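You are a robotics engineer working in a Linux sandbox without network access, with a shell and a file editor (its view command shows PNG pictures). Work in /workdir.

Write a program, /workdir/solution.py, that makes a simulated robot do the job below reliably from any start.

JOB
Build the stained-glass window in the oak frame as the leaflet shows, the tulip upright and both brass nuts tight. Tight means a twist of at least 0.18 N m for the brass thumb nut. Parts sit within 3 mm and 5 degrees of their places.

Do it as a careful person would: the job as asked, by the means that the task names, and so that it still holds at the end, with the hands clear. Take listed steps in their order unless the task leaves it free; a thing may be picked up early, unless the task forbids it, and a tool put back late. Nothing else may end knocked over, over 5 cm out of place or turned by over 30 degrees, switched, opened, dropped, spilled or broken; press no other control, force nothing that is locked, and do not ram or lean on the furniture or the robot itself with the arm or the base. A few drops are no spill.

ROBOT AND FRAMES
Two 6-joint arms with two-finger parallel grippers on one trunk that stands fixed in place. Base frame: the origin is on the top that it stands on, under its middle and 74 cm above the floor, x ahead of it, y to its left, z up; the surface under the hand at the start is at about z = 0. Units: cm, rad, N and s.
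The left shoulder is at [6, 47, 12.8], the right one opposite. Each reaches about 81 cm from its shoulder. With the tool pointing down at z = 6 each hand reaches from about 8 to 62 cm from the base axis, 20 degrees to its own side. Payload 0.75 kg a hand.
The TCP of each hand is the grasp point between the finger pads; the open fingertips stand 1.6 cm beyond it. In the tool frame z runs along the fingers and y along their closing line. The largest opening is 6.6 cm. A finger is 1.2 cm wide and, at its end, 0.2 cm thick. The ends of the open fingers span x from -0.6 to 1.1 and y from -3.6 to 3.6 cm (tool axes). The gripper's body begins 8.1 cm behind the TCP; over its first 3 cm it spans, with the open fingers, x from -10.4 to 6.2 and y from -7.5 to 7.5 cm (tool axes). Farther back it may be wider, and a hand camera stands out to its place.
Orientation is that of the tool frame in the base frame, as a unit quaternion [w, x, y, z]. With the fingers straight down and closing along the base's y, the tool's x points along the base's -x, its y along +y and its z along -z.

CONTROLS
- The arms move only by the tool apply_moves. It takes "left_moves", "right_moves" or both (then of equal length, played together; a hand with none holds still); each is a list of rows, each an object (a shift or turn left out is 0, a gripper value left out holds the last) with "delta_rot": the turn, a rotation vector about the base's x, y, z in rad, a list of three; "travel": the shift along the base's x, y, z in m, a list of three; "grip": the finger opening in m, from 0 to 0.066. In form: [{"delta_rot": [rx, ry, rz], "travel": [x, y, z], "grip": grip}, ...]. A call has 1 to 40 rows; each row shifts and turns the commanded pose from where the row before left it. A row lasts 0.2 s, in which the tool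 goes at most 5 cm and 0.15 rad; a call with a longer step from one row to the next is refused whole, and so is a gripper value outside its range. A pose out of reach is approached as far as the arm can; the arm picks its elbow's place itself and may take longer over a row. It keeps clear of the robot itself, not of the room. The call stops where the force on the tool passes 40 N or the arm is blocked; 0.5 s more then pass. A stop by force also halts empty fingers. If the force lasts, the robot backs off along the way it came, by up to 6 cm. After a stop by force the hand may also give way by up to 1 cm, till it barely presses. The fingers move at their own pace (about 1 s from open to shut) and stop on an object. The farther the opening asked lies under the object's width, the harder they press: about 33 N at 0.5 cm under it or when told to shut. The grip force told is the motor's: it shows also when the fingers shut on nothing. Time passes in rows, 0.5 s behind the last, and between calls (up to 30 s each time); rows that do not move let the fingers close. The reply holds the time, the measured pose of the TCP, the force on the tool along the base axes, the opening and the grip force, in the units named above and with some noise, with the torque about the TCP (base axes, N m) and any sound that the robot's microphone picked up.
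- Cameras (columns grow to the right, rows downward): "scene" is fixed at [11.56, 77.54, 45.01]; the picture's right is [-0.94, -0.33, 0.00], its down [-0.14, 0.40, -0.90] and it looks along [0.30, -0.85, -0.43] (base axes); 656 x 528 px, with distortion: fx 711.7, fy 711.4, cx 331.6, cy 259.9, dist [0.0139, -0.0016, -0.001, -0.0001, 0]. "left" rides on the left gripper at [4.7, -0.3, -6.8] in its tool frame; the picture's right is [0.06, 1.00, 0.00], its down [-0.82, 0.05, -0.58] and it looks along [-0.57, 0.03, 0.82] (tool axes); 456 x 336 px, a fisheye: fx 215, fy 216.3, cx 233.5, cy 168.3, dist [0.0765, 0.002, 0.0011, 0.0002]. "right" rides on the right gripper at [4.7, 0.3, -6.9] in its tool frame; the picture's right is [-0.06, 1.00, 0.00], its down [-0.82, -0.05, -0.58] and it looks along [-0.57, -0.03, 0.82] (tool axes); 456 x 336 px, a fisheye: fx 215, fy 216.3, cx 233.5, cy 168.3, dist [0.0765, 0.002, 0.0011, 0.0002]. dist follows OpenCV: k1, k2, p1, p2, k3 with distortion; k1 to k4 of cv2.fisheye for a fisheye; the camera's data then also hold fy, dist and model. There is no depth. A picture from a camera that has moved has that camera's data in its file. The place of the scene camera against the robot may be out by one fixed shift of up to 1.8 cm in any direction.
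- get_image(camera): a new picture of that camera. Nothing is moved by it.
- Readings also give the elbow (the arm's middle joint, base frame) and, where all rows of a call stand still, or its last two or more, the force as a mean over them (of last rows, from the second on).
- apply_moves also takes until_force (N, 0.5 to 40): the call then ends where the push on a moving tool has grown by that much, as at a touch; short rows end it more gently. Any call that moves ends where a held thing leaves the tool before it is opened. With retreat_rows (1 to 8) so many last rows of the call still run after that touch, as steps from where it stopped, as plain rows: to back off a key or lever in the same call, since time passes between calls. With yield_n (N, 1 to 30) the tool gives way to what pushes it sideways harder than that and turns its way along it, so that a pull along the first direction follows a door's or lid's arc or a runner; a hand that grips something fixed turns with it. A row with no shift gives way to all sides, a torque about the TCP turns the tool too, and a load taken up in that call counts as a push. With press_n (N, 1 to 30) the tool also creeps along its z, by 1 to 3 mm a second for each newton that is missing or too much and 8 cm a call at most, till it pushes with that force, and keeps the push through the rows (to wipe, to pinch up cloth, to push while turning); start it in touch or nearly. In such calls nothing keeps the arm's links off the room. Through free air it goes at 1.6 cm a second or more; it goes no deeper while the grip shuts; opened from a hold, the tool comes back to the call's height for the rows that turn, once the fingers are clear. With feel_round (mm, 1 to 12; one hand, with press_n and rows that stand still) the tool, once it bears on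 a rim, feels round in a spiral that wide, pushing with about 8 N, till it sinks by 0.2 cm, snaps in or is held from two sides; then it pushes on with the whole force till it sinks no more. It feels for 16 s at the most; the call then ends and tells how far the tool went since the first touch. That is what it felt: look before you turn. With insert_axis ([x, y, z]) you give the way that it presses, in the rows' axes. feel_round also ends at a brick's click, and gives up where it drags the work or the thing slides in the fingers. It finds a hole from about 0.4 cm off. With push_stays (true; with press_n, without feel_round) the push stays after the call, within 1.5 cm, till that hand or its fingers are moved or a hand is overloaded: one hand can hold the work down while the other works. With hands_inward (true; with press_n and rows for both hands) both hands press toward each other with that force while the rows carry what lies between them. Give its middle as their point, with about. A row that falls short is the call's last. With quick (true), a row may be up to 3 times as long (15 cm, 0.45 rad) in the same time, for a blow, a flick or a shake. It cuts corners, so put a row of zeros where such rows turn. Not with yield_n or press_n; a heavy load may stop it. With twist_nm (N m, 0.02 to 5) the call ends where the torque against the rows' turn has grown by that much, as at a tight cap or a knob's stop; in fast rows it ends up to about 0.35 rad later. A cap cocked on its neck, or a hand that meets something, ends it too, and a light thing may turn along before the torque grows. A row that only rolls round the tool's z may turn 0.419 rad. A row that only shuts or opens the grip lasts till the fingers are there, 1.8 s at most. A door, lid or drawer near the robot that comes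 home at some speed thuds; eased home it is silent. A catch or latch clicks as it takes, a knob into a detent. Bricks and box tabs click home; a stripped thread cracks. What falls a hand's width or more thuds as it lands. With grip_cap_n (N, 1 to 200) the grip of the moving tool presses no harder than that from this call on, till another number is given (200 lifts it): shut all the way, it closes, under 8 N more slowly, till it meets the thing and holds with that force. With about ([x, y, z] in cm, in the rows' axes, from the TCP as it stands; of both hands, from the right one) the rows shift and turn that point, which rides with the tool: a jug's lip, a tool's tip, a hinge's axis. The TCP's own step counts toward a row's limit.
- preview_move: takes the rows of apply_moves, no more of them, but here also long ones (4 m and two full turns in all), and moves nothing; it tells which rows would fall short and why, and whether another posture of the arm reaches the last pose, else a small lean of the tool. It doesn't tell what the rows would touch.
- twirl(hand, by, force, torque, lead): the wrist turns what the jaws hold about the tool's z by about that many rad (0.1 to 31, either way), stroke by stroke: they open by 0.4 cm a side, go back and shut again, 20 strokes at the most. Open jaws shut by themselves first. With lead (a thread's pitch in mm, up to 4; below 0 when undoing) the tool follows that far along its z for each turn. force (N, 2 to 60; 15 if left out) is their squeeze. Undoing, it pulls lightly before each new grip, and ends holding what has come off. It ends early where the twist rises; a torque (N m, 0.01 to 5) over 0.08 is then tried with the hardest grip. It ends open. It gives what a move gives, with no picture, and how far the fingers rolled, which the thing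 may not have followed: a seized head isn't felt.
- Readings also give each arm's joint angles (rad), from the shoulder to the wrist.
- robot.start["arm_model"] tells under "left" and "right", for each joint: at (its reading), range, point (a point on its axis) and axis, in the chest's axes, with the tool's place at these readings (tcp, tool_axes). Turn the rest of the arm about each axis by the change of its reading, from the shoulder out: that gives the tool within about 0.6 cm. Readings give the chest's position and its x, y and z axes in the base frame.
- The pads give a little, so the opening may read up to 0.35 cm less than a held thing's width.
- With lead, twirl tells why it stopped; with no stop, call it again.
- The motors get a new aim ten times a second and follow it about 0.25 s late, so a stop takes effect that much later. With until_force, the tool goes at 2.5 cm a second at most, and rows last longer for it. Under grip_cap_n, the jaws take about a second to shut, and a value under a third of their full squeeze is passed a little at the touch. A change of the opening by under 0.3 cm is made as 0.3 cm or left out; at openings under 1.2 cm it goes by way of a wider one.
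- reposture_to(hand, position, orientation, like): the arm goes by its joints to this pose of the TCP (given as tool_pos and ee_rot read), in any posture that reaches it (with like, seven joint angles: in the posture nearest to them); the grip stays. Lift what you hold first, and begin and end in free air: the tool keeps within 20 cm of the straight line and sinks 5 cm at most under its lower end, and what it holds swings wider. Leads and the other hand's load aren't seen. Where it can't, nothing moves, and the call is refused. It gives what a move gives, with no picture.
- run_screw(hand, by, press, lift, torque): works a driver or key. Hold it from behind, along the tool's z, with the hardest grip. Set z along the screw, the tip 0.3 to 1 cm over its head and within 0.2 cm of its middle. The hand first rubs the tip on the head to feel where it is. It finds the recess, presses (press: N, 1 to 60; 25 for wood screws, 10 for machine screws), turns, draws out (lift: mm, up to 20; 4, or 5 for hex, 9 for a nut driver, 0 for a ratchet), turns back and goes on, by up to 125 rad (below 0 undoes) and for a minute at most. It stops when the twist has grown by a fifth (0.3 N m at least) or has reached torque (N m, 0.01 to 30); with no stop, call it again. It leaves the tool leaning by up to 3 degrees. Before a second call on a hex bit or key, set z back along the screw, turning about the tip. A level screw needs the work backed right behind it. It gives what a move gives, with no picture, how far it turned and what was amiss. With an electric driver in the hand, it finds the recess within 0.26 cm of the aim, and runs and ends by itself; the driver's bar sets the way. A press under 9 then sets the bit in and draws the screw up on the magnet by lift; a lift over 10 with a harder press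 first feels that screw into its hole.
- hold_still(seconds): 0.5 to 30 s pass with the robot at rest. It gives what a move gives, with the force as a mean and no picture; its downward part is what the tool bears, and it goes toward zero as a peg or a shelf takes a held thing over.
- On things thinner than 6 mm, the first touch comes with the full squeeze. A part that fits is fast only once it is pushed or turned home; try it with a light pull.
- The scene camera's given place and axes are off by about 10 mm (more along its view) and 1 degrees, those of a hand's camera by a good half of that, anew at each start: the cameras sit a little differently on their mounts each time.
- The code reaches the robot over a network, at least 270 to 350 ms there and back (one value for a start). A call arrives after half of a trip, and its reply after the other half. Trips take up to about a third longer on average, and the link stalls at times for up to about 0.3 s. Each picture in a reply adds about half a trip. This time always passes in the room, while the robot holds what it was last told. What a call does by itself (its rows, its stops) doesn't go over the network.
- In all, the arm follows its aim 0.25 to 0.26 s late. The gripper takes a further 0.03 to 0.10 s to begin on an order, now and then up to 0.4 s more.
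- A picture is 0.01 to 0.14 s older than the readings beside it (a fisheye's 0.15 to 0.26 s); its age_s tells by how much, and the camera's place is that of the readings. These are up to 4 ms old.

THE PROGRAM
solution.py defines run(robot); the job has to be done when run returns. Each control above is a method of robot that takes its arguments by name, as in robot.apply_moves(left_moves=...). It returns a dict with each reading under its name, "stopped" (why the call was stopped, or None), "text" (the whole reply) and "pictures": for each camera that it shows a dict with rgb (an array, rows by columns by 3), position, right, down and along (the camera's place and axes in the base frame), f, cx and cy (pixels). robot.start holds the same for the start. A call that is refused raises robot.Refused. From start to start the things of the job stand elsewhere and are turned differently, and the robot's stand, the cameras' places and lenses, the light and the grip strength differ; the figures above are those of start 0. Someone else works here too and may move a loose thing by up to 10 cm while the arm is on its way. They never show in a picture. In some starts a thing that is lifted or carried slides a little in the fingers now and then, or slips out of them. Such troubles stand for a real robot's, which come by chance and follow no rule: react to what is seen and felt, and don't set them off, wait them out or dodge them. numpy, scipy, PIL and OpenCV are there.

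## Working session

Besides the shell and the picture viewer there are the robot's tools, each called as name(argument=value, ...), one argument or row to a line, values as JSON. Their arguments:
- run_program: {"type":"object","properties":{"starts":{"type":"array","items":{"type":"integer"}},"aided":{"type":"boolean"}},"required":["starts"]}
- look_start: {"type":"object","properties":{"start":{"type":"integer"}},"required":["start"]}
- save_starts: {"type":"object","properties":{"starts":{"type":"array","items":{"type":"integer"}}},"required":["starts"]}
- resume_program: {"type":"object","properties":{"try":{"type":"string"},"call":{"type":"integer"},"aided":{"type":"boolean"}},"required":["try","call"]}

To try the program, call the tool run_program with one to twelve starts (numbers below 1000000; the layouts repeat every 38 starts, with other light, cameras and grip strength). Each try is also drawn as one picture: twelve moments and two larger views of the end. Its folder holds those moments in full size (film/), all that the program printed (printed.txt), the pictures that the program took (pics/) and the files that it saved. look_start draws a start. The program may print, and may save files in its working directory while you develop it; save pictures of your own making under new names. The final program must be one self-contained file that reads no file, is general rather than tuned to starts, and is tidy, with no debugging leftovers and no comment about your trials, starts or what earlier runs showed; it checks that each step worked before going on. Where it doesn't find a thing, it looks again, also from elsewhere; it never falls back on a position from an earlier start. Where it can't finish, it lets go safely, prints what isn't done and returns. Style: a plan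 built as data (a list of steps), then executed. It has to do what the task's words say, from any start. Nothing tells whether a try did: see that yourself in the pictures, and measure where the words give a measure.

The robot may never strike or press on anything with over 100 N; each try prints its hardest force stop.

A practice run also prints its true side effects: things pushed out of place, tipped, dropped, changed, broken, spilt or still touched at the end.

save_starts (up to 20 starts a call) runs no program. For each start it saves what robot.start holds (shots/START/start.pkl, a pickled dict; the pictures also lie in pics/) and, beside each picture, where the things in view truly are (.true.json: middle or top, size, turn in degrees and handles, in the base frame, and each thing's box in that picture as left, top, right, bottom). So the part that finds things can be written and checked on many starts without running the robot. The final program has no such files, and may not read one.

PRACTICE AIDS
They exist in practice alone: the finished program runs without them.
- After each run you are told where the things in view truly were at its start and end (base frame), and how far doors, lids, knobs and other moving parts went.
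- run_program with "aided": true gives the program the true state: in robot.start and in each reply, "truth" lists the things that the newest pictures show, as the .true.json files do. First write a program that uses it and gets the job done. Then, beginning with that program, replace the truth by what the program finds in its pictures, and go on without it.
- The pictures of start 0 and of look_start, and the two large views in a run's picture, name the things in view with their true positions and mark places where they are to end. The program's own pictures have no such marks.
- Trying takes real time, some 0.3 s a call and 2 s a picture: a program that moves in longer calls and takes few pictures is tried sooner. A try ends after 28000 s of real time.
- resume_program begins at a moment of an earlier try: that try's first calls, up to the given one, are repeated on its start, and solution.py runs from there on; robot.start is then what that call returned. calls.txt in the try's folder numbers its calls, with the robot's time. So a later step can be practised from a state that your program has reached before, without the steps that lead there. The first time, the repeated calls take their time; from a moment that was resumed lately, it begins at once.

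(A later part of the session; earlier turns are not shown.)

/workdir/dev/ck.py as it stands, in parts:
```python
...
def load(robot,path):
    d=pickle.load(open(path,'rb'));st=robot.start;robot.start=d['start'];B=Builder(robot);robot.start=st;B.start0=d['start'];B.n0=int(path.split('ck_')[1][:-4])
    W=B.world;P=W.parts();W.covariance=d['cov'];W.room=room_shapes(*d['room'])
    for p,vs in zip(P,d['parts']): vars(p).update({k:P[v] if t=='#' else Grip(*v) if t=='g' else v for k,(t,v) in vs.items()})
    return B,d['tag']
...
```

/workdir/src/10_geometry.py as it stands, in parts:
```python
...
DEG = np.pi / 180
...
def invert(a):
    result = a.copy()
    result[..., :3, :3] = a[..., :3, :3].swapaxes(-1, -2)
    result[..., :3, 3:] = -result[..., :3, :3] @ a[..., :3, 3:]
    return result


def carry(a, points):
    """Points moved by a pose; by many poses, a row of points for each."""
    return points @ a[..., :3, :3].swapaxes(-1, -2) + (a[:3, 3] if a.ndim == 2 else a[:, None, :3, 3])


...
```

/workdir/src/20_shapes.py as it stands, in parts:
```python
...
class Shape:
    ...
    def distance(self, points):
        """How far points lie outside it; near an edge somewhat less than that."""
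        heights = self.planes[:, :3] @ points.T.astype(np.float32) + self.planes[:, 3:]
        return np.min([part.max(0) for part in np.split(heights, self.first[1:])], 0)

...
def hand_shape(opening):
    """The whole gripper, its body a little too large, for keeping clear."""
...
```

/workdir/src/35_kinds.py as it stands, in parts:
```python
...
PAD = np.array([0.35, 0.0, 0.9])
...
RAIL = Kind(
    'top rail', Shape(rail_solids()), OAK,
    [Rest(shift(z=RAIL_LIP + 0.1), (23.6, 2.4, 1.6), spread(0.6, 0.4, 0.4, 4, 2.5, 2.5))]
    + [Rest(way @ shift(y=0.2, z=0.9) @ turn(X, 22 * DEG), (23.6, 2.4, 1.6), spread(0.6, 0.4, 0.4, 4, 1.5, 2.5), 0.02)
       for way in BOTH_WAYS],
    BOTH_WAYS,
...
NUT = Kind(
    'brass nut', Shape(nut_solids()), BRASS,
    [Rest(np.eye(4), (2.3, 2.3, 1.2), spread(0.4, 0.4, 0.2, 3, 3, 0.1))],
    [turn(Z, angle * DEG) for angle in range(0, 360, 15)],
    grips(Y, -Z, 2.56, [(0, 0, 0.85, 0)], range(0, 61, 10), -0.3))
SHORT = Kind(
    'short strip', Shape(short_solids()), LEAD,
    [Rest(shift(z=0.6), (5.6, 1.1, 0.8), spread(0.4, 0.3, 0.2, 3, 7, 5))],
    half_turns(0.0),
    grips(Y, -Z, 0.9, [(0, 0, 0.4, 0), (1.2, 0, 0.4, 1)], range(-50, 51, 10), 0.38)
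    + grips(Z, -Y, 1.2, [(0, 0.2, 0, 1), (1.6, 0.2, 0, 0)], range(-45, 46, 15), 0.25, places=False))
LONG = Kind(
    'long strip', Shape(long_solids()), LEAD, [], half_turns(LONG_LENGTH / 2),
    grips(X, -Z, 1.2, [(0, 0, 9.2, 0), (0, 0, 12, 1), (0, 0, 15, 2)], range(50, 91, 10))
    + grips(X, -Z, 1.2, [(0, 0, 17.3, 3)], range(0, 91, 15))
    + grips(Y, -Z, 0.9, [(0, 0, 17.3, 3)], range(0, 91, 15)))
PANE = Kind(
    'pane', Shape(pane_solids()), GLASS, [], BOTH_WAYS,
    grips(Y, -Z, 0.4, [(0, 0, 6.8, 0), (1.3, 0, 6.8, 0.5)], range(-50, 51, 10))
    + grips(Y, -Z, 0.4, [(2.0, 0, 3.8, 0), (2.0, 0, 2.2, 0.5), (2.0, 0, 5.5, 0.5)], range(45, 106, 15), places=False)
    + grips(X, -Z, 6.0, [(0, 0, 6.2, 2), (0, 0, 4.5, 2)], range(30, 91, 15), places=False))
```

```bash
cd /workdir && cat dev/build.py dev/ck.py dev/rec.py dev/h_3.py dev/h_5.py dev/lay2.py dev/surv.py dev/fk.py dev/fake.py; ls dev runs
```

```text
"""build.py [dev hook files...] -> solution.py"""
import glob,sys
s=''.join(open(f).read() for f in sorted(glob.glob('/workdir/src/*.py')))
for f in sys.argv[1:]: s+='\n\n'+open('/workdir/dev/'+f).read()
open('/workdir/solution.py','w').write(s);compile(s,'solution.py','exec');print(s.count('\n'),'lines')
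import os
def log(*a):
    with open('log.txt','a') as f: print(*[np.round(x,2) if isinstance(x,(np.ndarray,float,np.floating)) else x for x in a],file=f)
np.set_printoptions(precision=2,suppress=True,linewidth=200)
def dump(B,tag):
    """checkpoint for resume_program"""
    W=B.world;P=W.parts();ix={id(p):i for i,p in enumerate(P)}
    enc=lambda v:('#',ix[id(v)]) if isinstance(v,Body) else ('g',tuple(v)) if isinstance(v,Grip) else ('v',v)
    d=dict(cov=W.covariance,parts=[{k:enc(v) for k,v in vars(p).items() if k!='kind'} for p in P],room=(W.room[1][0].bounds[1,1],W.room[2][0].bounds[0,0],W.room[3][0].bounds[0,1]),start=getattr(B,'start0',None) or B.robot.start,tag=tag)
    pickle.dump(d,open(f'ck_{B.robot.n+getattr(B,"n0",0)}.pkl','wb'));log('CK',B.robot.n+getattr(B,'n0',0),tag,'t=%.0f cpu=%.0f'%(B.robot.last['time'],time.process_time()))
def load(robot,path):
    d=pickle.load(open(path,'rb'));st=robot.start;robot.start=d['start'];B=Builder(robot);robot.start=st;B.start0=d['start'];B.n0=int(path.split('ck_')[1][:-4])
    W=B.world;P=W.parts();W.covariance=d['cov'];W.room=room_shapes(*d['room'])
    for p,vs in zip(P,d['parts']): vars(p).update({k:P[v] if t=='#' else Grip(*v) if t=='g' else v for k,(t,v) in vs.items()})
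    return B,d['tag']
class Spy:
    """logs fits and saves overlays"""
    def __init__(s,B):
        s.B=B;E=B.eyes;m=E.measure;s.n=0;s.view=None;s.txt='';s.on=False;sn=E.snap
        def measure(view,thing,*a,**k):
            r=m(view,thing,*a,**k)
            if view is s.view: s.txt+=' %s%.2f'%(thing.name[:2],r.quality)
            return r
        def snap(arm,*a):
            s.flush();s.view=sn(arm,*a);s.txt='';s.call=B.robot.n+getattr(B,'n0',0);s.state=None;return s.view
        E.measure=measure;E.snap=snap;pl=B.driver.play
        def play(*a,**k):
            s.flush();r=pl(*a,**k)
            if not r: log('  STOP',B.robot.n+getattr(B,'n0',0),B.robot.last['stopped'],B.robot.last['text'][:300].replace('\n',' '))
            t=B.robot.last['text']
            if 'hear' in t or 'sound' in t or 'thud' in t or 'click' in t or 'crack' in t: log('  SOUND',[l for l in t.split('\n') if any(w in l for w in('hear','sound','thud','click','crack'))])
            return r
        B.driver.play=play
    def flush(s):
        v=s.view;s.view=None
        if v is None or not s.on: return
        s.B.eyes.aim(v);items=s.B.world.shapes();pts=[]
        for k,(sh,p) in enumerate(items):
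            if norm(carry(p,sh.middle)-v.pose[:3,3])<45: pts.append(Outline(v,sh,p,[i for i in items if i[1] is not p],gap=3).projected(p)[0])
        os.makedirs('ov',exist_ok=True);pickle.dump((cv2.imencode('.png',v.rgb)[1],pts,f'{s.call}{v.arm.side[0]}'+s.txt),open(f'ov/{s.call}.pkl','wb'));log('  pic',s.call,v.arm.side[0],s.txt)
def truth_of(B,name,near):
    r=B.robot.r.get_image(camera='scene');B.robot.n+=1;c=[t for t in r.get('truth',[]) if name in t['name']]
    return c and (lambda t:(t['centre'],t['yaw'],t['tilt'],t['foot_top_z']))(min(c,key=lambda t:norm(np.array(t['centre'])-near)))
def extra(r):
    return ' | '.join(l for l in r['text'].split('\n') if not l.startswith(('time','left_','right_','chest')) and 'allow a turn' not in l)
def force(B,arm): return np.array(B.robot.last.get(arm.side+'_mean force',B.robot.last[arm.side+'_ft_force']))
def resume(robot):
    B,tag=load(robot,'/workdir/runs/'+open('/workdir/dev/resume.txt').read().strip());S=Spy(B);S.on=True;return B,S,tag
import pickle,time
class Recorder:
    """logs calls (pictures as png) to rec.pkl"""
    def __init__(s,robot):
        s.r=robot;s.start=robot.start;s.Refused=robot.Refused;s.f=open('rec.pkl','wb');s.n=0;s.last=robot.start;s.put('start',{},robot.start);s.pics=0
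    def put(s,name,k,r):
        r=dict(r)
        if r.get('pictures'): r['pictures']={c:{**p,'rgb':cv2.imencode('.png',p['rgb'])[1]} for c,p in r['pictures'].items() if c!='scene' or name!='start'}
        pickle.dump((name,k,r),s.f);s.f.flush()
    def __getattr__(s,name):
        def call(**k):
            r=getattr(s.r,name)(**k);s.n+=1;s.put(name,k,r)
            if name=='get_image': s.pics+=1
            elif name!='preview_move': s.last=r
            return r
        return call
def run(robot):
    robot=Recorder(robot)
    if robot.start.get('time',9)==0: B=Builder(robot);S=Spy(B);B.survey.run(robot.start);dump(B,0);S.on=True;k0=0
    else: B,S,k0=resume(robot)
    D=B.driver;f=D.follow;cur={}
    def follow(arm,j,touching=False,**k):
        r=f(arm,j,touching,**k)
        if cur: m=B.miss(*cur['sp']);log('   ','touch' if touching else 'move ',robot.n,m[:,0].mean(),m[:,1],'z',m[:,2],'F',force(B,arm))
        return r
    D.follow=follow
    try:
      for k,step in list(enumerate(PLAN))[k0:12]:
        if step.part in(SHORT.name,RAIL.name) and k in(5,11):
            for t in B.world.things:
                if t.name==step.part and t.found: p=t.middle();log('inspect',B.survey.inspect(t),p,t.middle(),t.world()[2,:3],truth_of(B,step.part.split()[0],t.middle()))
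        part=B.fetch(step);arm=part.parent;log('held',step.part,arm.side,arm.opening,twist_of(arm.grip.tool@part.place));dump(B,(k,'held'))
        seat,release=B.bring_over(step,part);log('over',release,B.watching,'entry',seat.entry,'lean',np.arccos(-arm.world()[2,2])/DEG);dump(B,(k,'over'))
        cur['sp']=step,part;B.insert(step,part,seat,release);cur.clear()
        B.hands.let_go(arm,B.frame);B.hands.back_off(arm,5);part.built=True
        B.world.loosen(B.frame,spread(.05,.05,0,0,0,.2))
        B.world.reset(part,B.frame,step.place,spread(.04,.04,.05,1,1,1.5) if k<2 else spread(.08,.08,.3,.5 if part.kind is PANE else 6,1,1))
        for a in (arm,arm.other): B.hands.look(a,B.frame,*B.built())
        log('placed',twist_of(invert(step.place)@part.place)*[1,1,1,57.3,57.3,57.3],truth_of(B,step.part.split()[0],part.middle()));dump(B,(k+1))
    except Trouble as e: log('TROUBLE',e);print(e)
    S.flush()
def run(robot):
    robot=Recorder(robot);B,S,(k,_)=resume(robot);D=B.driver;step=PLAN[k];arm=[a for a in B.world.arms if a.load][0];part=arm.load;seat=B.seat(step);B.watching=True
    def st(tag): m=B.miss(step,part);log(tag,robot.n,m[:,0].mean(),m[:,1].mean(),'z',m[:,2].mean(),'F',force(B,arm),'M',np.array(robot.last[arm.side+'_wrist_torque']),arm.opening,extra(robot.last))
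    def tr():
        r=robot.r.get_image(camera='scene');robot.n+=1;log('  truth',[(t['centre'],t['yaw'],t['tilt'],t['foot_top_z']) for t in r['truth'] if ('nut' in t['name'] and t['centre'][2]>9) or 'oak' in t['name']])
    B.plunge(step,part,[.6],(0,0));st('on');tr()
    def tools(angles,h): return np.array([B.frame.world()@step.place@shift(z=h)@turn(Z,a)@invert(part.place) for a in angles])
    A=np.arange(-180,181,10)*DEG;ok=joint_room(arm.side,arm.joints_for(tools(A,.7)))>.05;log(''.join('01'[int(o)] for o in ok),arm.joints_for(tools(A,.7))[::4,5])
    lo=hi=18
    while lo>0 and ok[lo-1] and hi-lo<9: lo-=1
    while hi<36 and ok[hi+1] and hi-lo<18: hi+=1
    a0,a1=A[hi],A[lo];log(a0,a1);h=.75;at=0
    for i in range(14):
        D.grip(arm,3.6);D.follow(arm,paced(arm.side,arm.joints_for(tools(np.linspace(at,a0,20),h)),1.5,.14));st(' back')
        D.grip(arm,0);st(' shut')
        D.follow(arm,paced(arm.side,arm.joints_for(tools(np.linspace(a0,a1,20),h-.05)),1.5,.12),touching=True,twist_nm=.3);st(' turn');tr()
        at=twist_of(invert(B.frame.world()@step.place)@part.world())[5]
        h=B.height(step,part)
    S.flush()
"""a world built from the truth of a layout, for planner tests"""
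from core import *
def tpose(t,dz=0): return shift(*t['centre'])@turn(Z,t['yaw']*DEG)@shift(z=dz)
def world_of(i):
    st=pickle.load(open(f'/workdir/shots/{i}/start.pkl','rb'));W=World(st);d=pickle.load(open(f'/workdir/dev/worlds/{i}.pkl','rb'));T=d['truth'];S=Survey(W,None,None);g=lambda n:[t for t in T if t['name']==n];C=np.zeros((6,6))
    W.reset(S.frame,None,tpose(g('oak frame')[0],-11),C)
    t=g('tulip pane')[0];W.reset(S.rack,None,tpose(t,-4.6)@shift(-4.3,8.5) if not g('pane rack') else tpose(g('pane rack')[0],-1),C)
    for p in S.panes: p.name=min([t for t in T if t['name'].endswith('pane')],key=lambda t:norm(p.middle()-t['centre']))['name']
    W.reset(S.board,None,tpose(g('strip board')[0],-1.9),C)
    W.reset(S.leaflet,None,tpose(g('window leaflet')[0],-13.3) if g('window leaflet') else d['leaflet'],C)
    W.room=room_shapes(*((-60,72) if i==36 else d['room'][:2]),S.rack.middle()[1]+20)
    for ts,n in zip(S.loose,('top rail','brass thumb nut','short lead strip')):
        for th,t in zip(ts,g(n)):
            P=tpose(t)
            if t['tilt']>19: P=P@turn(X,t['tilt']*DEG)
            W.reset(th,None,P@shift(z={'top rail':-.45,'brass thumb nut':-1.5}.get(n,0)),C)
    return W,S
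def seat_of(step,frame): return Builder.seat(namedtuple('B','frame')(frame),step)
"""replays the recorded survey of a layout, compares with the truth, saves leaflet + room"""
from replay import *
RUNS={}
for d in sorted(glob.glob('/workdir/runs/01[01478]_start*')): RUNS.setdefault(int(d.split('start')[1])%38,d.split('/')[-1])
def recorded(i):
    R=records(RUNS[i]);out=[R[0]]
    for n,k,r in R[1:]:
        if n=='apply_moves' and any('grip' in row for h in('left','right') for row in k.get(h+'_moves',[])) and len(out)>20: break
        out.append((n,k,r))
    return out
def all_truth(i,R):
    T=[]
    for t in [t for _,_,r in R for t in r.get('truth') or []]+truth(i):
        if not any(o['name']==t['name'] and np.allclose(o['centre'],t['centre'],atol=.3) for o in T): T.append(t)
    return T
def replayed(i):
    R=recorded(i);st=dict(R[0][2]);st['pictures']={c:unpack(p) for c,p in st['pictures'].items()}
    W=World(st);D=Driver(None,W);E=Eyes(None,W,D);S=Survey(W,D,E);A={a.side:a for a in W.arms};V=[E.snap(a,st['pictures'][a.side]) for a in W.arms]
    for name,k,r in R[1:]:
        if name=='get_image': V.append(E.snap(A[k['camera']],unpack(r['pictures'][k['camera']])))
        elif name=='apply_moves': D.take(r)
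    for a in W.arms:
        for v in [v for v in V[2:] if v.arm is a][:3]: E.measure_fingers(v)
    return W,E,S,V,all_truth(i,R)
def errors(W,T):
    s=''
    for th in W.things:
        n={'brass nut':'nut','short strip':'short','long strip':'long'}.get(th.name,th.name);c=[t for t in T if n in t['name']]
        if th.kind in(RACK,BOARD,LEAFLET): continue
        if not th.known(): s+=f' {n}:MISSING';continue
        if not c: s+=f' {n}:?';continue
        t=min(c,key=lambda t:norm(th.middle()-t['centre']));e=th.middle()-t['centre'];P=th.world();y=(np.arctan2(P[1,0],P[0,0])/DEG-t['yaw']+90)%180-90
        tilt=np.arccos(abs(P[2,2]))/DEG
        if norm(e)>1.2 or (th.kind is not NUT and abs(y)>6) or abs(tilt-t['tilt'])>15: s+=f' {n}@({t["centre"][0]:.0f},{t["centre"][1]:.0f}):{np.round(e,1)} y{y:.0f} t{tilt:.0f}/{t["tilt"]}'
    return s
if __name__=='__main__':
  for i in map(int,sys.argv[1:]):
    t0=time.process_time();W,E,S,V,T=replayed(i);ok=S.enter(V);L=S.leaflet.world()
    room=(W.room[1][0].bounds[1,1],W.room[2][0].bounds[0,0],W.room[3][0].bounds[0,1])
    pickle.dump(dict(leaflet=L if S.leaflet.found else None,room=room,truth=T,offsets=[a.offsets for a in W.arms]),open(f'/workdir/dev/worlds/{i}.pkl','wb'))
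    print(i,ok,'%.0fs'%(time.process_time()-t0),'W(%.0f,%.0f;%.0f)'%(*L[:2,3],np.arctan2(L[1,0],L[0,0])/DEG),[(np.round(t['centre'][:2]),t['yaw']) for t in T if 'leaflet' in t['name']] or '',np.round(room),errors(W,T),flush=True)
import os,pickle;os.makedirs('/workdir/tmp/fk',exist_ok=True);os.chdir('/workdir/tmp/fk')
exec(open('/workdir/solution.py').read());exec(open('/workdir/dev/fake.py').read())
import sys;sys.path.insert(0,'/workdir/dev');import lay2
def srun(s,start):
    W,S=lay2.world_of(0)
    for a,b in zip(s.world.things,W.things):
        a.name=b.name
        if b.found: s.world.reset(a,None,b.place,np.zeros((6,6)))
    s.world.room=room_shapes(-59,71,50)
Survey.run=srun;Eyes.measure=lambda s,v,t,e=0:Fit(0,0,0,.8,50);Eyes.measure_fingers=lambda s,v:0
g=Driver.grip
def grip(s,arm,o,**k): g(s,arm,o or s.w-.05,**k)
Driver.grip=grip;truth_of=lambda *a:None;Eyes.find=lambda *a,**k:True;_co=Hands.close_on
def co(s,t,a,g): s.driver.w=g.width;_co(s,t,a,g)
Hands.close_on=co
open('log.txt','w');run(Fake(0));print(open('log.txt').read()[-1500:])
"""a kinematic stand-in for the robot, for crash tests"""
class Fake:
    class Refused(Exception): pass
    def __init__(s,n):
        s.start=pickle.load(open(f'/workdir/shots/{n}/start.pkl','rb'));s.T={h:tool_reading(h,s.start) for h in SHOULDERS};s.g={h:6.6 for h in s.T};s.t=0
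        s.M={h:invert(s.T[h])@camera_pose(s.start['pictures'][h]) for h in s.T}
    def reply(s):
        r=dict(stopped=None,text='',time=s.t)
        for h,T in s.T.items(): r[h+'_tool_pos']=T[:3,3].copy();r[h+'_ee_rot']=np.roll(Rotation.from_matrix(T[:3,:3]).as_quat(),1);r[h+'_grip_width']=s.g[h];r[h+'_ft_force']=np.zeros(3);r[h+'_wrist_torque']=np.zeros(3)
        return r
    def apply_moves(s,**k):
        for h in s.T:
            for r in k.get(h+'_moves',[]):
                d=np.array(r.get('travel',[0,0,0]))*100;w=np.array(r.get('delta_rot',[0,0,0.]));assert norm(d)<=5 and norm(w)<=.15,(d,w)
                s.T[h]=pose(turn(w,1.)[:3,:3]@s.T[h][:3,:3],s.T[h][:3,3]+d);s.t+=.2
                if 'grip' in r: s.g[h]=r['grip']*100
        s.t+=.8;return s.reply()
    def get_image(s,camera):
        C=s.T[camera]@s.M[camera];s.t+=.5
        return {'pictures':{camera:{**s.start['pictures'][camera],'position':C[:3,3],'right':C[:3,0],'down':C[:3,1],'along':C[:3,2]}}}
dev:
__pycache__
b1.py
b2.py
b3.py
b4.py
build.py
bundle.py
cal1.py
carve.py
carve2.py
ck.py
col.py
core.py
crop.py
d1.py
d10.py
d11.py
d12.py
d2.py
d3.py
d4.py
d5.py
d6.py
d7.py
d8.py
d9.py
ex.py
f1.py
f2.py
fake.py
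fk.py
fr1.py
fr2.py
fr3.py
h_1.py
h_2.py
h_3.py
h_4.py
h_5.py
h_m.py
h_s.py
h_survey.py
id1.py
id2.py
id3.py
id4.py
id5.py
lay.py
lay2.py
lay3.py
mont.py
ov.py
pv.py
rec.py
reg.py
reg2.py
replay.py
resume.txt
sheet.py
surv.py
t.py
top.py
tr.py
vis0.py
walls.py
worlds
xl.py
zoom.py

runs:
002_start1
004_start0
005_start0
006_start0
006_start38
007_start0
007_start1
007_start10
007_start11
007_start13
007_start2
007_start3
007_start4
007_start5
007_start6
007_start7
007_start8
008_start0
008_start10
008_start13
008_start20
008_start27
008_start38
009_start0
009_start114
009_start38
009_start76
010_start39
010_start43
010_start47
010_start50
010_start52
010_start58
010_start59
010_start63
010_start66
010_start69
011_start0
011_start2
011_start3
011_start8
012_start0
013_start3
014_start0
014_start10
014_start17
014_start2
014_start29
014_start30
015_start0
016_start0
017_start11
017_start13
017_start15
017_start16
017_start18
017_start19
017_start22
017_start4
017_start6
017_start7
018_start23
018_start24
018_start26
018_start27
018_start32
018_start33
018_start34
018_start35
018_start36
018_start37
```

View /workdir/start0/pics/000_scene.png

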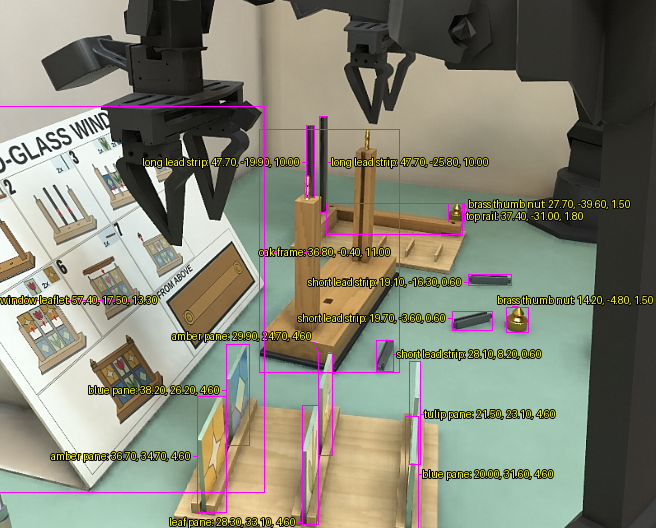

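```bash
cd /workdir && cat dev/lay3.py dev/core.py dev/replay.py dev/ov.py dev/top.py; cat runs/014_start0/log.txt | head -120; ls runs/014_start0
```

```text
from lay2 import *
for i in map(int,sys.argv[1:]):
    W,S=world_of(i);P=Planner(W);out=[]
    for k,step in enumerate(PLAN):
        seat=seat_of(step,S.frame);c=[t for t in W.things if t.name==step.part and not t.built and t.known()]
        if not c: out.append(f'{k}:unseen');continue
        res=[]
        for th in c:
            pk={a.side[0]:np.array([x.cost for x in P.picks(th,a)]) for a in W.arms};res.append((min(v.min() for v in pk.values()),th,pk))
        _,th,pk=min(res,key=lambda r:r[0]);se={a.side[0]:P.seating_costs(th,seat,a) for a in W.arms}
        f=lambda d:''.join(s for s in d if np.isfinite(d[s]).any())
        direct=any(np.isfinite(pk[s]+se[s]).any() for s in pk)
        if not direct:
            m=th.middle();tag=f'{k}{step.part[0].upper()}:'
            if not f(pk): tag+='NOPICK(%.0f,%.0f,%.1f)'%tuple(m)
            if not f(se): tag+='NOSEAT'
            if f(pk) and f(se):
                try: P.first_grip(th,seat);tag+='h'
                except Trouble: tag+='NOHAND %s>%s(%.0f,%.0f)'%(f(pk),f(se),*m[:2])
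            out.append(tag)
        W.reset(th,S.frame,step.place,np.zeros((6,6)));th.built=True
    F=S.frame.world();print(i,'F(%.0f,%.0f;%.0f)'%(*F[:2,3],np.arctan2(F[1,0],F[0,0])/DEG%180),' '.join(out),flush=True)
"""loads the src modules into one namespace, plus drawing helpers"""
import glob,pickle,time,sys,os
os.environ.setdefault('OPENBLAS_NUM_THREADS','1')
for _f in sorted(glob.glob('/workdir/src/*.py')): exec(compile(open(_f).read(),_f,'exec'))
np.set_printoptions(precision=2,suppress=True,linewidth=200)
def rq(r,h):
    j=r[h+'_joint angles']; s=-1 if h=='left' else 1
    return np.array([s*j[0],j[1],j[3],s*j[4],j[5],s*j[6]])
def rpose(r,h):
    w,x,y,z=r[h+'_ee_rot']; return pose(Rotation.from_quat([x,y,z,w]).as_matrix(),r[h+'_tool_pos'])
def draw(view,items,others=(),s=2,txt='',crop=None):
    im=cv2.resize(np.ascontiguousarray(view.rgb[:,:,::-1]),None,fx=s,fy=s,interpolation=cv2.INTER_CUBIC)
    cols=[(255,0,255),(255,255,0),(0,0,255),(0,255,255),(255,0,0),(0,255,0)]
    for k,(sh,pl) in enumerate(items):
        rp=view.robot_parts;view.robot_parts=[p for p in rp if p[1] is not pl]
        o=Outline(view,sh,pl,[i for i in list(items)+list(others) if i[1] is not pl],gap=6/s);view.robot_parts=rp
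        for u in o.projected(pl)[0]: cv2.circle(im,tuple(np.round(((u+.5)*s-.5)*8).astype(int).tolist()),6 if s<4 else 9,cols[k%6],-1,cv2.LINE_AA,3)
    if crop is not None:
        x,y,w,h=crop;x=int(np.clip(x-w/2,0,456-w));y=int(np.clip(y-h/2,0,336-h));im=im[y*s:(y+h)*s,x*s:(x+w)*s].copy()
    cv2.putText(im,txt,(5,18),0,.55,(0,0,0),4);cv2.putText(im,txt,(5,18),0,.55,(255,255,255),1);return im
def sheet(ims,n,f='/workdir/tmp/s.png'):
    ims=list(ims)
    while len(ims)%n: ims.append(ims[0]*0)
    cv2.imwrite(f,np.vstack([np.hstack(ims[i:i+n]) for i in range(0,len(ims),n)]))
from core import *
from tr import truth
def records(run):
    out=[]
    with open(f'/workdir/runs/{run}/rec.pkl','rb') as f:
        while True:
            try: name,k,r=pickle.load(f)
            except Exception: return out
            out.append((name,k,r))
def unpack(p): return {**p,'rgb':cv2.imdecode(p['rgb'],1)}
def tp(t): return shift(*t['centre'][:2])@turn(Z,t['yaw']*DEG)
def survey_views(run,each=None):
    R=records(run);st=dict(R[0][2]);st['pictures']={c:unpack(p) for c,p in st['pictures'].items()}
    W=World(st);D=Driver(None,W);E=Eyes(None,W,D);V=[];A={a.side:a for a in W.arms}
    def got(v):
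        V.append(v)
        if each: each(E,v)
    for a in W.arms: got(E.snap(a,st['pictures'][a.side]))
    for name,k,r in R[1:]:
        if name=='get_image': got(E.snap(A[k['camera']],unpack(r['pictures'][k['camera']])))
        else: D.take(r)
    return W,E,V
"""ov.py run ncol scale call[:x,y,w,h] ... -> tmp/s.png (negative scale: no overlay)"""
import sys,pickle,cv2,numpy as np,glob
run,n,s=sys.argv[1],int(sys.argv[2]),float(sys.argv[3]);ims=[];plain=s<0;s=abs(s)
cols=[(255,0,255),(255,255,0),(0,0,255),(0,255,255),(255,0,0),(0,255,0)]
for a in sys.argv[4:]:
    c,*crop=a.split(':');png,pts,txt=pickle.load(open(f'/workdir/runs/{run}/ov/{c}.pkl','rb'))
    im=cv2.resize(cv2.imdecode(png,1)[:,:,::-1],None,fx=s,fy=s,interpolation=cv2.INTER_CUBIC)
    for k,P in enumerate([] if plain else pts):
        for u in P: cv2.circle(im,tuple(np.round(((u+.5)*s-.5)*8).astype(int).tolist()),5 if s<2 else 7,cols[k%6],-1,cv2.LINE_AA,3)
    if crop:
        x,y,w,h=map(int,crop[0].split(','));x=int(np.clip(x-w/2,0,456-w));y=int(np.clip(y-h/2,0,336-h));im=im[int(y*s):int(y*s)+int(h*s),int(x*s):int(x*s)+int(w*s)].copy()
    cv2.putText(im,txt,(3,14),0,.45,(0,0,0),3);cv2.putText(im,txt,(3,14),0,.45,(255,255,255),1);ims.append(im)
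while len(ims)%n: ims.append(ims[0]*0)
cv2.imwrite('/workdir/tmp/s.png',np.vstack([np.hstack(ims[i:i+n]) for i in range(0,len(ims),n)]))
from lay2 import *
def top(W,txt,s=4.2):
    im=np.full((int(80*s),int(104*s),3),235,np.uint8);px=lambda p:np.int32(np.c_[(44-p[:,1])*s,(72-p[:,0])*s]*8)
    items=TRUNK+W.shapes();col={OAK:(40,110,180),PLY:(130,190,220),LEAD:(60,60,60),BRASS:(0,190,230),BLACK:(20,20,20),PAPER:(255,255,255),GLASS:(200,120,60)}
    S=[(carry(p,so.corners),so.material) for sh,p in items for so in sh.solids]
    for c,m in sorted(S,key=lambda e:e[0][:,2].max()):
        h=cv2.convexHull(px(c));cv2.fillConvexPoly(im,h,col[m],cv2.LINE_AA,3);cv2.polylines(im,[h],True,tuple(int(.6*v) for v in col[m]),1,cv2.LINE_AA,3)
    cv2.putText(im,txt,(5,18),0,.6,(0,0,200),2);cv2.rectangle(im,(0,0),im.shape[1::-1],(0,0,0));return im
if __name__=='__main__': sheet([top(world_of(int(i))[0],i) for i in sys.argv[1:]],4)
CK 24 0 t=78 cpu=16
  pic 24 r  oa0.79 pa0.40 pa0.81 st0.48 st0.77 to0.76 sh0.71 sh0.89
  pic 28 r  st0.91 lo0.90
  pic 30 r  st0.94 lo0.87
held long strip right 1.16 [-0.11  0.    0.06 -0.01  0.01  0.  ]
CK 34 (0, 'held') t=115 cpu=17
  pic 34 r  lo0.85
over 0.0 True entry 2.56 lean 50.6
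CK 37 (0, 'over') t=132 cpu=17
    move  38 -0.01 [0.04 0.04] z [3.43 3.43] F [-0.16  0.67  1.51]
  pic 39 r  lo0.89
  pic 40 l  oa0.71 lo0.60
    move  41 -0.03 [-0.14 -0.15] z [2.93 2.93] F [0.21 0.57 1.59]
    move  42 0.07 [0.01 0.02] z [2.94 2.94] F [0.16 0.48 1.42]
    move  43 -0.1 [0.1  0.09] z [2.93 2.93] F [-0.3   0.33  1.37]
    move  44 -0.0 [-0.03 -0.02] z [2.78 2.78] F [ 0.08 -0.11  1.26]
    touch 45 0.06 [-0.    0.01] z [2.16 2.16] F [-0.07  1.16  1.17]
    move  46 0.03 [0.01 0.02] z [0.23 0.23] F [0.16 0.65 1.7 ]
  pic 49 r  oa0.91 lo0.91
placed [-0.01 -0.    0.05 -0.19 -0.02 -0.23] ([36.7, -3.6, 10.0], -92.0, 0, [0.8, 19.3])
CK 51 1 t=156 cpu=18
  pic 50 l  oa0.72 lo0.63
  pic 56 r  st0.95 lo0.88
  pic 58 r  st0.95 lo0.86
held long strip right 1.16 [ 0.06 -0.13  0.01 -0.01 -0.01  0.  ]
CK 63 (1, 'held') t=187 cpu=19
  pic 63 r  lo0.87
over 0.0 True entry 2.56 lean 50.97
CK 67 (1, 'over') t=206 cpu=20
    move  68 -0.12 [-0.16 -0.16] z [3.11 3.11] F [0.11 0.54 1.43]
  pic 69 r  lo0.82
  pic 70 l  oa0.79 lo0.71 lo0.65
    move  71 -0.06 [-0.11 -0.11] z [2.74 2.73] F [0.38 1.97 1.01]
    move  72 -0.01 [0.04 0.04] z [3.01 3.01] F [-0.07  0.64  1.65]
    touch 73 0.04 [-0.03 -0.03] z [2.25 2.25] F [0.37 0.89 1.67]
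    move  74 0.06 [-0.07 -0.07] z [0.18 0.18] F [-0.16  0.7   1.34]
  pic 77 r  oa0.79 lo0.86 lo0.64
placed [ 0.    0.01  0.03  0.06  0.12 -0.21] ([37.0, 2.9, 10.0], -92.0, 0, [0.8, 19.3])
CK 79 2 t=225 cpu=21
  pic 78 l  oa0.79 lo0.67 lo0.71
  pic 85 l  pa0.85 bl0.75
  pic 87 l  pa0.87 bl0.71
held blue pane left 0.31 [-0.12 -0.04  0.1  -0.01  0.01  0.  ]
CK 91 (2, 'held') t=258 cpu=24
  pic 91 l  bl0.66
over 9.5 False entry 15.92 lean 39.54
CK 93 (2, 'over') t=265 cpu=24
    move  94 0.0 [-0.14 -0.15] z [16.4  16.43] F [ 10.66 -13.58   6.09]
  pic 95 l  bl0.75 oa0.85 lo0.00 lo0.00
    move  96 0.11 [-0.13 -0.12] z [16.12 16.17] F [ 10.38 -13.72   5.46]
    move  97 -0.14 [-0.06 -0.04] z [16.22 16.21] F [ 10.54 -13.61   5.63]
    move  98 0.08 [0.09 0.1 ] z [16.15 16.16] F [ 10.02 -13.5    5.57]
    move  99 0.01 [0.1  0.07] z [16.28 16.28] F [ 10.23 -13.51   5.55]
    touch 100 -0.03 [0.03 0.03] z [15.66 15.66] F [  9.86 -12.04   5.02]
    move  101 0.07 [-0. -0.] z [13.56 13.59] F [  9.75 -12.53   4.16]
    move  102 -0.05 [-0.05 -0.02] z [11.89 11.86] F [  8.52 -10.44   2.88]
    move  103 -0.01 [-0.01 -0.01] z [9.64 9.62] F [  8.2  -10.43   1.91]
  SOUND ['heard: thud']
  pic 106 l  oa0.83 bl0.00 lo0.00 lo0.76
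placed [-0.01 -0.02 -0.09 -0.13  0.05 -0.24] ([36.6, -6.8, 7.2], -92.0, 0, [3.4, 11.0])
CK 108 3 t=293 cpu=25
  pic 107 r  oa0.89 bl0.84 lo0.47 lo0.66
  pic 113 l  pa0.83 le0.70
  pic 115 l  pa0.84 le0.66
held leaf pane left 0.31 [-0.39  0.17  0.29  0.03  0.05  0.01]
CK 119 (3, 'held') t=322 cpu=26
  pic 119 l  le0.44 le0.48
over 7.5 True entry 15.92 lean 32.62
CK 123 (3, 'over') t=345 cpu=27
    move  124 -0.02 [0.11 0.09] z [16.39 16.41] F [ 10.53 -12.31   5.5 ]
  pic 125 l  le0.39 le0.43
  pic 126 r  oa0.74 lo0.75 lo0.71 le0.26
    move  127 0.14 [0.12 0.15] z [16.19 16.21] F [ 7.31 -9.27  2.96]
    move  128 0.08 [0.05 0.03] z [16.36 16.37] F [ 10.54 -11.91   5.58]
    touch 129 0.02 [0.04 0.03] z [16.04 15.98] F [ 6.72 -7.91  5.06]
    move  130 -0.02 [-0.07 -0.08] z [16.2 16.2] F [  9.81 -11.96   5.17]
    move  131 -0.12 [0.07 0.08] z [16.32 16.34] F [  9.76 -11.97   5.33]
    move  132 0.16 [0.06 0.05] z [16.18 16.19] F [  9.96 -12.01   5.16]
    move  133 0.1 [-0.11 -0.12] z [16.23 16.2 ] F [  9.91 -11.82   5.2 ]
    touch 134 0.06 [-0.12 -0.11] z [16.   15.95] F [ 7.86 -8.39  4.84]
    move  135 -0.0 [-0.05 -0.04] z [16.5  16.48] F [ 7.98 -9.53  4.47]
    touch 136 -0.12 [-0.06 -0.04] z [16.01 15.92] F [  8.74 -10.26   7.41]
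    move  137 -0.06 [-0.07 -0.05] z [16.37 16.39] F [ 10.23 -12.16   5.84]
  pic 138 l  le0.39 le0.18
  pic 139 r  oa0.74 lo0.78 lo0.69 le0.45
    move  140 0.02 [0.08 0.06] z [16.16 16.17] F [ 10.94 -12.85   5.9 ]
    touch 141 0.12 [0.12 0.11] z [16.11 16.05] F [  8.06 -10.09   6.97]
    move  142 -0.11 [0.03 0.02] z [16.16 16.16] F [ 10.64 -13.36   6.06]
    move  143 -0.04 [-0.02 -0.01] z [16.25 16.24] F [ 10.48 -12.78   6.74]
    touch 144 0.02 [0. 0.] z [15.38 15.38] F [ 10.42 -12.31   5.35]
    move  145 0.13 [0.06 0.04] z [13.4  13.41] F [  9.47 -11.83   4.47]
    move  146 0.09 [-0.03 -0.01] z [11.78 11.78] F [ 7.67 -9.41  2.84]
    move  147 0.03 [-0.08 -0.07] z [9.48 9.48] F [  9.   -10.13   2.38]
    move  148 0.11 [-0.08 -0.03] z [7.49 7.48] F [ 8.24 -9.77  1.38]
  pic 151 l  oa0.81 bl0.00 le0.76 lo0.71 lo0.76
placed [ 0.    0.02  0.   -0.08  0.08 -0.32] ([36.8, -0.4, 7.2], 88.0, 0, [3.4, 11.0])
CK 153 4 t=405 cpu=29
  pic 152 r  oa0.76 bl0.61 le0.00 lo0.63 lo0.71
  pic 158 l  pa0.87 bl0.78
  pic 160 l  pa0.85 bl0.61
held blue pane left 0.31 [-0.07 -0.02  0.08 -0.    0.    0.01]
CK 165 (4, 'held') t=437 cpu=30
  pic 165 l  bl0.67
over 7.5 True entry 15.92 lean 9.95
CK 169 (4, 'over') t=460 cpu=30
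    move  170 0.15 [0.16 0.17] z [16.52 16.56] F [  9.04 -11.01   6.01]
  pic 171 l  bl0.56
  pic 172 r  oa0.95 lo0.84 lo0.83 bl0.53
    move  173 -0.05 [-0.07 -0.07] z [16.21 16.18] F [  9.55 -11.43   6.21]
    move  174 -0.04 [-0.11 -0.11] z [16.36 16.37] F [ 10.24 -12.08   6.88]
    move  175 -0.04 [-0.14 -0.14] z [16.26 16.25] F [  8.26 -10.1    5.67]
    move  176 0.05 [-0.01 -0.02] z [15.97 15.98] F [ 10.07 -11.93   6.38]
    touch 177 0.02 [-0.05 -0.03] z [15.51 15.52] F [  9.16 -10.81   5.96]
    move  178 0.07 [0.05 0.08] z [13.43 13.41] F [  9.11 -10.89   4.72]
    move  179 0.05 [-0.02 -0.02] z [11.72 11.73] F [  8.93 -10.27   4.04]
    move  180 -0.16 [-0.02 -0.03] z [9.53 9.51] F [ 8.03 -9.53  2.97]
    move  181 0.01 [-0.03 -0.05] z [7.53 7.55] F [ 7.46 -9.02  2.66]
  pic 184 l  oa0.71 bl0.00 le0.78 bl0.59 lo0.69 lo0.32
placed [ 0.02  0.04 -0.09  0.09  0.55 -0.22] ([37.0, 6.1, 7.2], 88.0, 0, [3.4, 11.0])
CK 186 5 t=491 cpu=31
calls.txt
ck_108.pkl
ck_119.pkl
ck_123.pkl
ck_153.pkl
ck_165.pkl
ck_169.pkl
ck_186.pkl
ck_220.pkl
ck_223.pkl
ck_24.pkl
ck_307.pkl
ck_319.pkl
ck_323.pkl
ck_34.pkl
ck_344.pkl
ck_356.pkl
ck_358.pkl
ck_37.pkl
ck_371.pkl
ck_381.pkl
ck_386.pkl
ck_400.pkl
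ck_412.pkl
ck_415.pkl
ck_431.pkl
ck_443.pkl
ck_447.pkl
ck_463.pkl
ck_51.pkl
ck_63.pkl
ck_67.pkl
ck_79.pkl
ck_91.pkl
ck_93.pkl
film
film.png
log.txt
ov
pics
printed.txt
rec.pkl
solution.py
```

```bash
cd /workdir/dev && cat > t.py <<'E'
from lay2 import *
import collections
c=collections.Counter()
for i in range(38):
    d=pickle.load(open(f'worlds/{i}.pkl','rb'))
    for t in d['truth']:
        c[t['name'],int(round(t['tilt']/10)*10)]+=1
    print(i,np.round(d['room']),end='; ')
print();print(sorted(c.items()))
for kind in (RAIL,NUT,SHORT,LONG,PANE):
    bad=[]
    for n,g in enumerate(kind.grips):
        d=hand_shape(round(min(g.width+1,6.6),1)).distance(carry(invert(g.tool),kind.shape.points)).min()
        if d<.25: bad.append((n,np.round(carry(g.tool,PAD),1).tolist(),round(float(np.arccos(-g.tool[2,2])/DEG)),round(float(d),2)))
    print(kind.name,len(kind.grips),bad)
E
python3 t.py; cat ../runs/016_start0/log.txt | grep -v pic | cut -c1-210 | tail -32
```

```text
0 [-59.  72.  49.]; 1 [-60.  72.  48.]; 2 [-59.  72.  46.]; 3 [-64.  68.  40.]; 4 [-64.  71.  43.]; 5 [-60.  72.  46.]; 6 [-59.  72.  46.]; 7 [-60.  72.  46.]; 8 [-58.  72.  48.]; 9 [-69.  72.  35.]; 10 [-64.  72.  45.]; 11 [-64.  72.  44.]; 12 [-70.  67.  34.]; 13 [-59.  72.  48.]; 14 [-79.  72.  26.]; 15 [-59.  72.  48.]; 16 [-64.  67.  35.]; 17 [-60.  72.  50.]; 18 [-60.  72.  48.]; 19 [-64.  67.  38.]; 20 [-60.  72.  46.]; 21 [-64.  72.  44.]; 22 [-59.  72.  40.]; 23 [-60.  72.  47.]; 24 [-59.  72.  47.]; 25 [-59.  72.  47.]; 26 [-60.  72.  48.]; 27 [-59.  72.  43.]; 28 [-64.  67.  45.]; 29 [-64.  68.  44.]; 30 [-59.  72.  48.]; 31 [-60.  72.  39.]; 32 [-64.  67.  38.]; 33 [-59.  66.  44.]; 34 [-60.  72.  48.]; 35 [-60.  72.  43.]; 36 [-70.  68. -13.]; 37 [-64.  72.  42.]; 
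[(('amber pane', 0), 76), (('blue pane', 0), 76), (('brass thumb nut', 0), 76), (('burr shaft', 0), 38), (('crank', 0), 3), (('leaf pane', 0), 38), (('long lead strip', 0), 76), (('oak frame', 0), 38), (('pane rack', 0), 36), (('short lead strip', 0), 107), (('short lead strip', 10), 2), (('short lead strip', 20), 2), (('short lead strip', 90), 3), (('spring', 0), 1), (('strip board', 0), 38), (('top rail', 0), 30), (('top rail', 10), 2), (('top rail', 20), 6), (('tulip pane', 0), 38), (('window leaflet', 0), 23), (('wooden grip', 0), 1)]
top rail 78 [(0, [0.0, 0.0, 0.8], 60, -1.4), (1, [0.0, 0.0, 0.8], 60, 0.01), (2, [0.0, 0.0, 0.8], 50, -0.4), (23, [0.0, 0.0, 0.8], 50, -0.4), (24, [0.0, 0.0, 0.8], 60, 0.01), (25, [0.0, 0.0, 0.8], 60, -1.4), (26, [3.0, 0.0, 0.8], 60, -0.62), (27, [3.0, 0.0, 0.8], 60, -2.11), (28, [3.0, 0.0, 0.8], 50, -0.4), (29, [3.0, 0.0, 0.8], 50, -2.04), (31, [3.0, 0.0, 0.8], 40, -0.06), (49, [3.0, 0.0, 0.8], 50, 0.17), (50, [3.0, 0.0, 0.8], 60, 0.0), (51, [3.0, 0.0, 0.8], 60, -0.62), (52, [6.0, 0.0, 0.8], 60, -0.62), (53, [6.0, 0.0, 0.8], 60, -2.19), (54, [6.0, 0.0, 0.8], 50, -0.4), (55, [6.0, 0.0, 0.8], 50, -2.1), (57, [6.0, 0.0, 0.8], 40, -0.06)]
brass nut 14 []
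short strip 72 []
long strip 58 []
pane 94 []
 shut 35 0.09 0.02 z 0.47 F [5.74 7.73 1.74] M [-0.27  0.08 -0.06] 2.31 
 turn 36 0.06 0.07 z 0.41 F [10.88 12.65  6.63] M [-0.3   0.16  0.04] 2.31 
  truth [([36.8, -0.4, 11.0], -92.0, 0, [0.0, 21.9]), ([36.4, -10.8, 22.5], 36.0, 0, [21.0, 24.0])]
 back 39 0.09 -0.02 z 0.36 F [5.27 7.21 2.31] M [ 0.12 -0.08 -0.01] 3.6 
 shut 40 0.11 0.0 z 0.37 F [3.64 5.18 0.04] M [-0.12  0.03 -0.04] 2.31 
 turn 41 0.05 0.11 z 0.31 F [11.67 13.49  4.95] M [-0.16 -0.01  0.03] 2.31 
  truth [([36.8, -0.4, 11.0], -92.0, 0, [0.0, 21.9]), ([36.4, -10.8, 22.4], -144.0, 0, [20.9, 23.9])]
 back 44 -0.06 0.03 z 0.23 F [6.  8.4 3.6] M [-0.19  0.06 -0.06] 3.6 
 shut 45 0.07 0.11 z 0.22 F [5.96 8.57 2.41] M [-0.24  0.06 -0.07] 2.35 
 turn 46 0.06 0.02 z 0.16 F [10.42 11.59  4.77] M [-0.43  0.02  0.06] 2.31 
  truth [([36.8, -0.4, 11.0], -92.0, 0, [0.0, 21.9]), ([36.4, -10.8, 22.4], 36.0, 0, [20.9, 23.9])]
 back 49 -0.05 0.07 z 0.06 F [5.97 8.15 3.44] M [-0.15  0.09 -0.06] 3.6 
 shut 50 0.05 0.16 z 0.06 F [5.55 7.66 1.5 ] M [-0.23  0.22 -0.02] 2.35 
 turn 51 0.06 -0.05 z 0.02 F [7.45 8.54 0.39] M [0.03 0.11 0.03] 2.35 
  truth [([36.8, -0.4, 11.0], -92.0, 0, [0.0, 21.9]), ([36.4, -10.8, 22.3], -143.0, 0, [20.8, 23.8])]
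 back 54 -0.09 -0.05 z 0.07 F [5.37 7.39 2.58] M [-0.1   0.1  -0.04] 3.64 
 shut 55 0.06 0.1 z 0.06 F [4.16 6.9  0.65] M [-0.07  0.02  0.02] 2.31 
 turn 56 0.06 0.04 z 0.01 F [ 3.96  4.52 -3.15] M [0.02 0.02 0.04] 2.31 
  truth [([36.8, -0.4, 11.0], -92.0, 0, [0.0, 21.9]), ([36.4, -10.8, 22.3], 36.0, 0, [20.8, 23.8])]
 back 59 0.05 -0.01 z 0.03 F [6.22 8.93 3.31] M [-0.19  0.09 -0.05] 3.6 
 shut 60 0.08 0.03 z 0.04 F [4.36 6.38 0.84] M [-0.11  0.05 -0.04] 2.31 
 turn 61 0.06 0.08 z -0.04 F [10.09 11.15  5.26] M [-0.13  0.22  0.04] 2.31 
  truth [([36.8, -0.4, 11.0], -92.0, 0, [0.0, 21.9]), ([36.4, -10.8, 22.2], -143.0, 0, [20.7, 23.7])]
 back 64 0.02 -0.09 z 0.01 F [6.12 8.34 3.06] M [-0.17  0.06 -0.05] 3.6 
 shut 65 0.09 -0.02 z 0.02 F [4.36 6.44 0.73] M [-0.02 -0.07 -0.03] 2.31 
  STOP 580 stopped in row 7 (right hand): the torque grew by the amount asked; the commanded pose is now the measured one time: 1592.0 left_tool_pos: [28.76, 2.07, 21.28] left_ee_rot: [0.212, 0.548, -0.447, 0.6
 turn 66 0.06 -0.0 z 0.02 F [2.6 3.3 4.8] M [-0.15  0.13 -0.18] 2.31 stopped in row 7 (right hand): the torque grew by the amount asked; the commanded pose is now the measured one
  truth [([36.8, -0.4, 11.0], -92.0, 0, [0.0, 21.9]), ([36.4, -10.8, 22.2], -174.0, 0, [20.7, 23.7])]
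 back 69 0.04 0.04 z 0.77 F [6.12 7.97 3.09] M [-0.18  0.08 -0.05] 3.6 
 shut 70 0.07 0.17 z 0.93 F [3.11 4.84 0.57] M [-0.15  0.08 -0.03] 1.29 
 turn 71 0.01 0.2 z 0.87 F [8.17 9.13 7.15] M [-0.18  0.04  0.14] 1.33 
  truth [([36.7, -0.4, 11.0], -92.0, 0, [0.0, 21.9]), ([36.3, -10.8, 22.2], -175.0, 0, [20.7, 23.7])]
```

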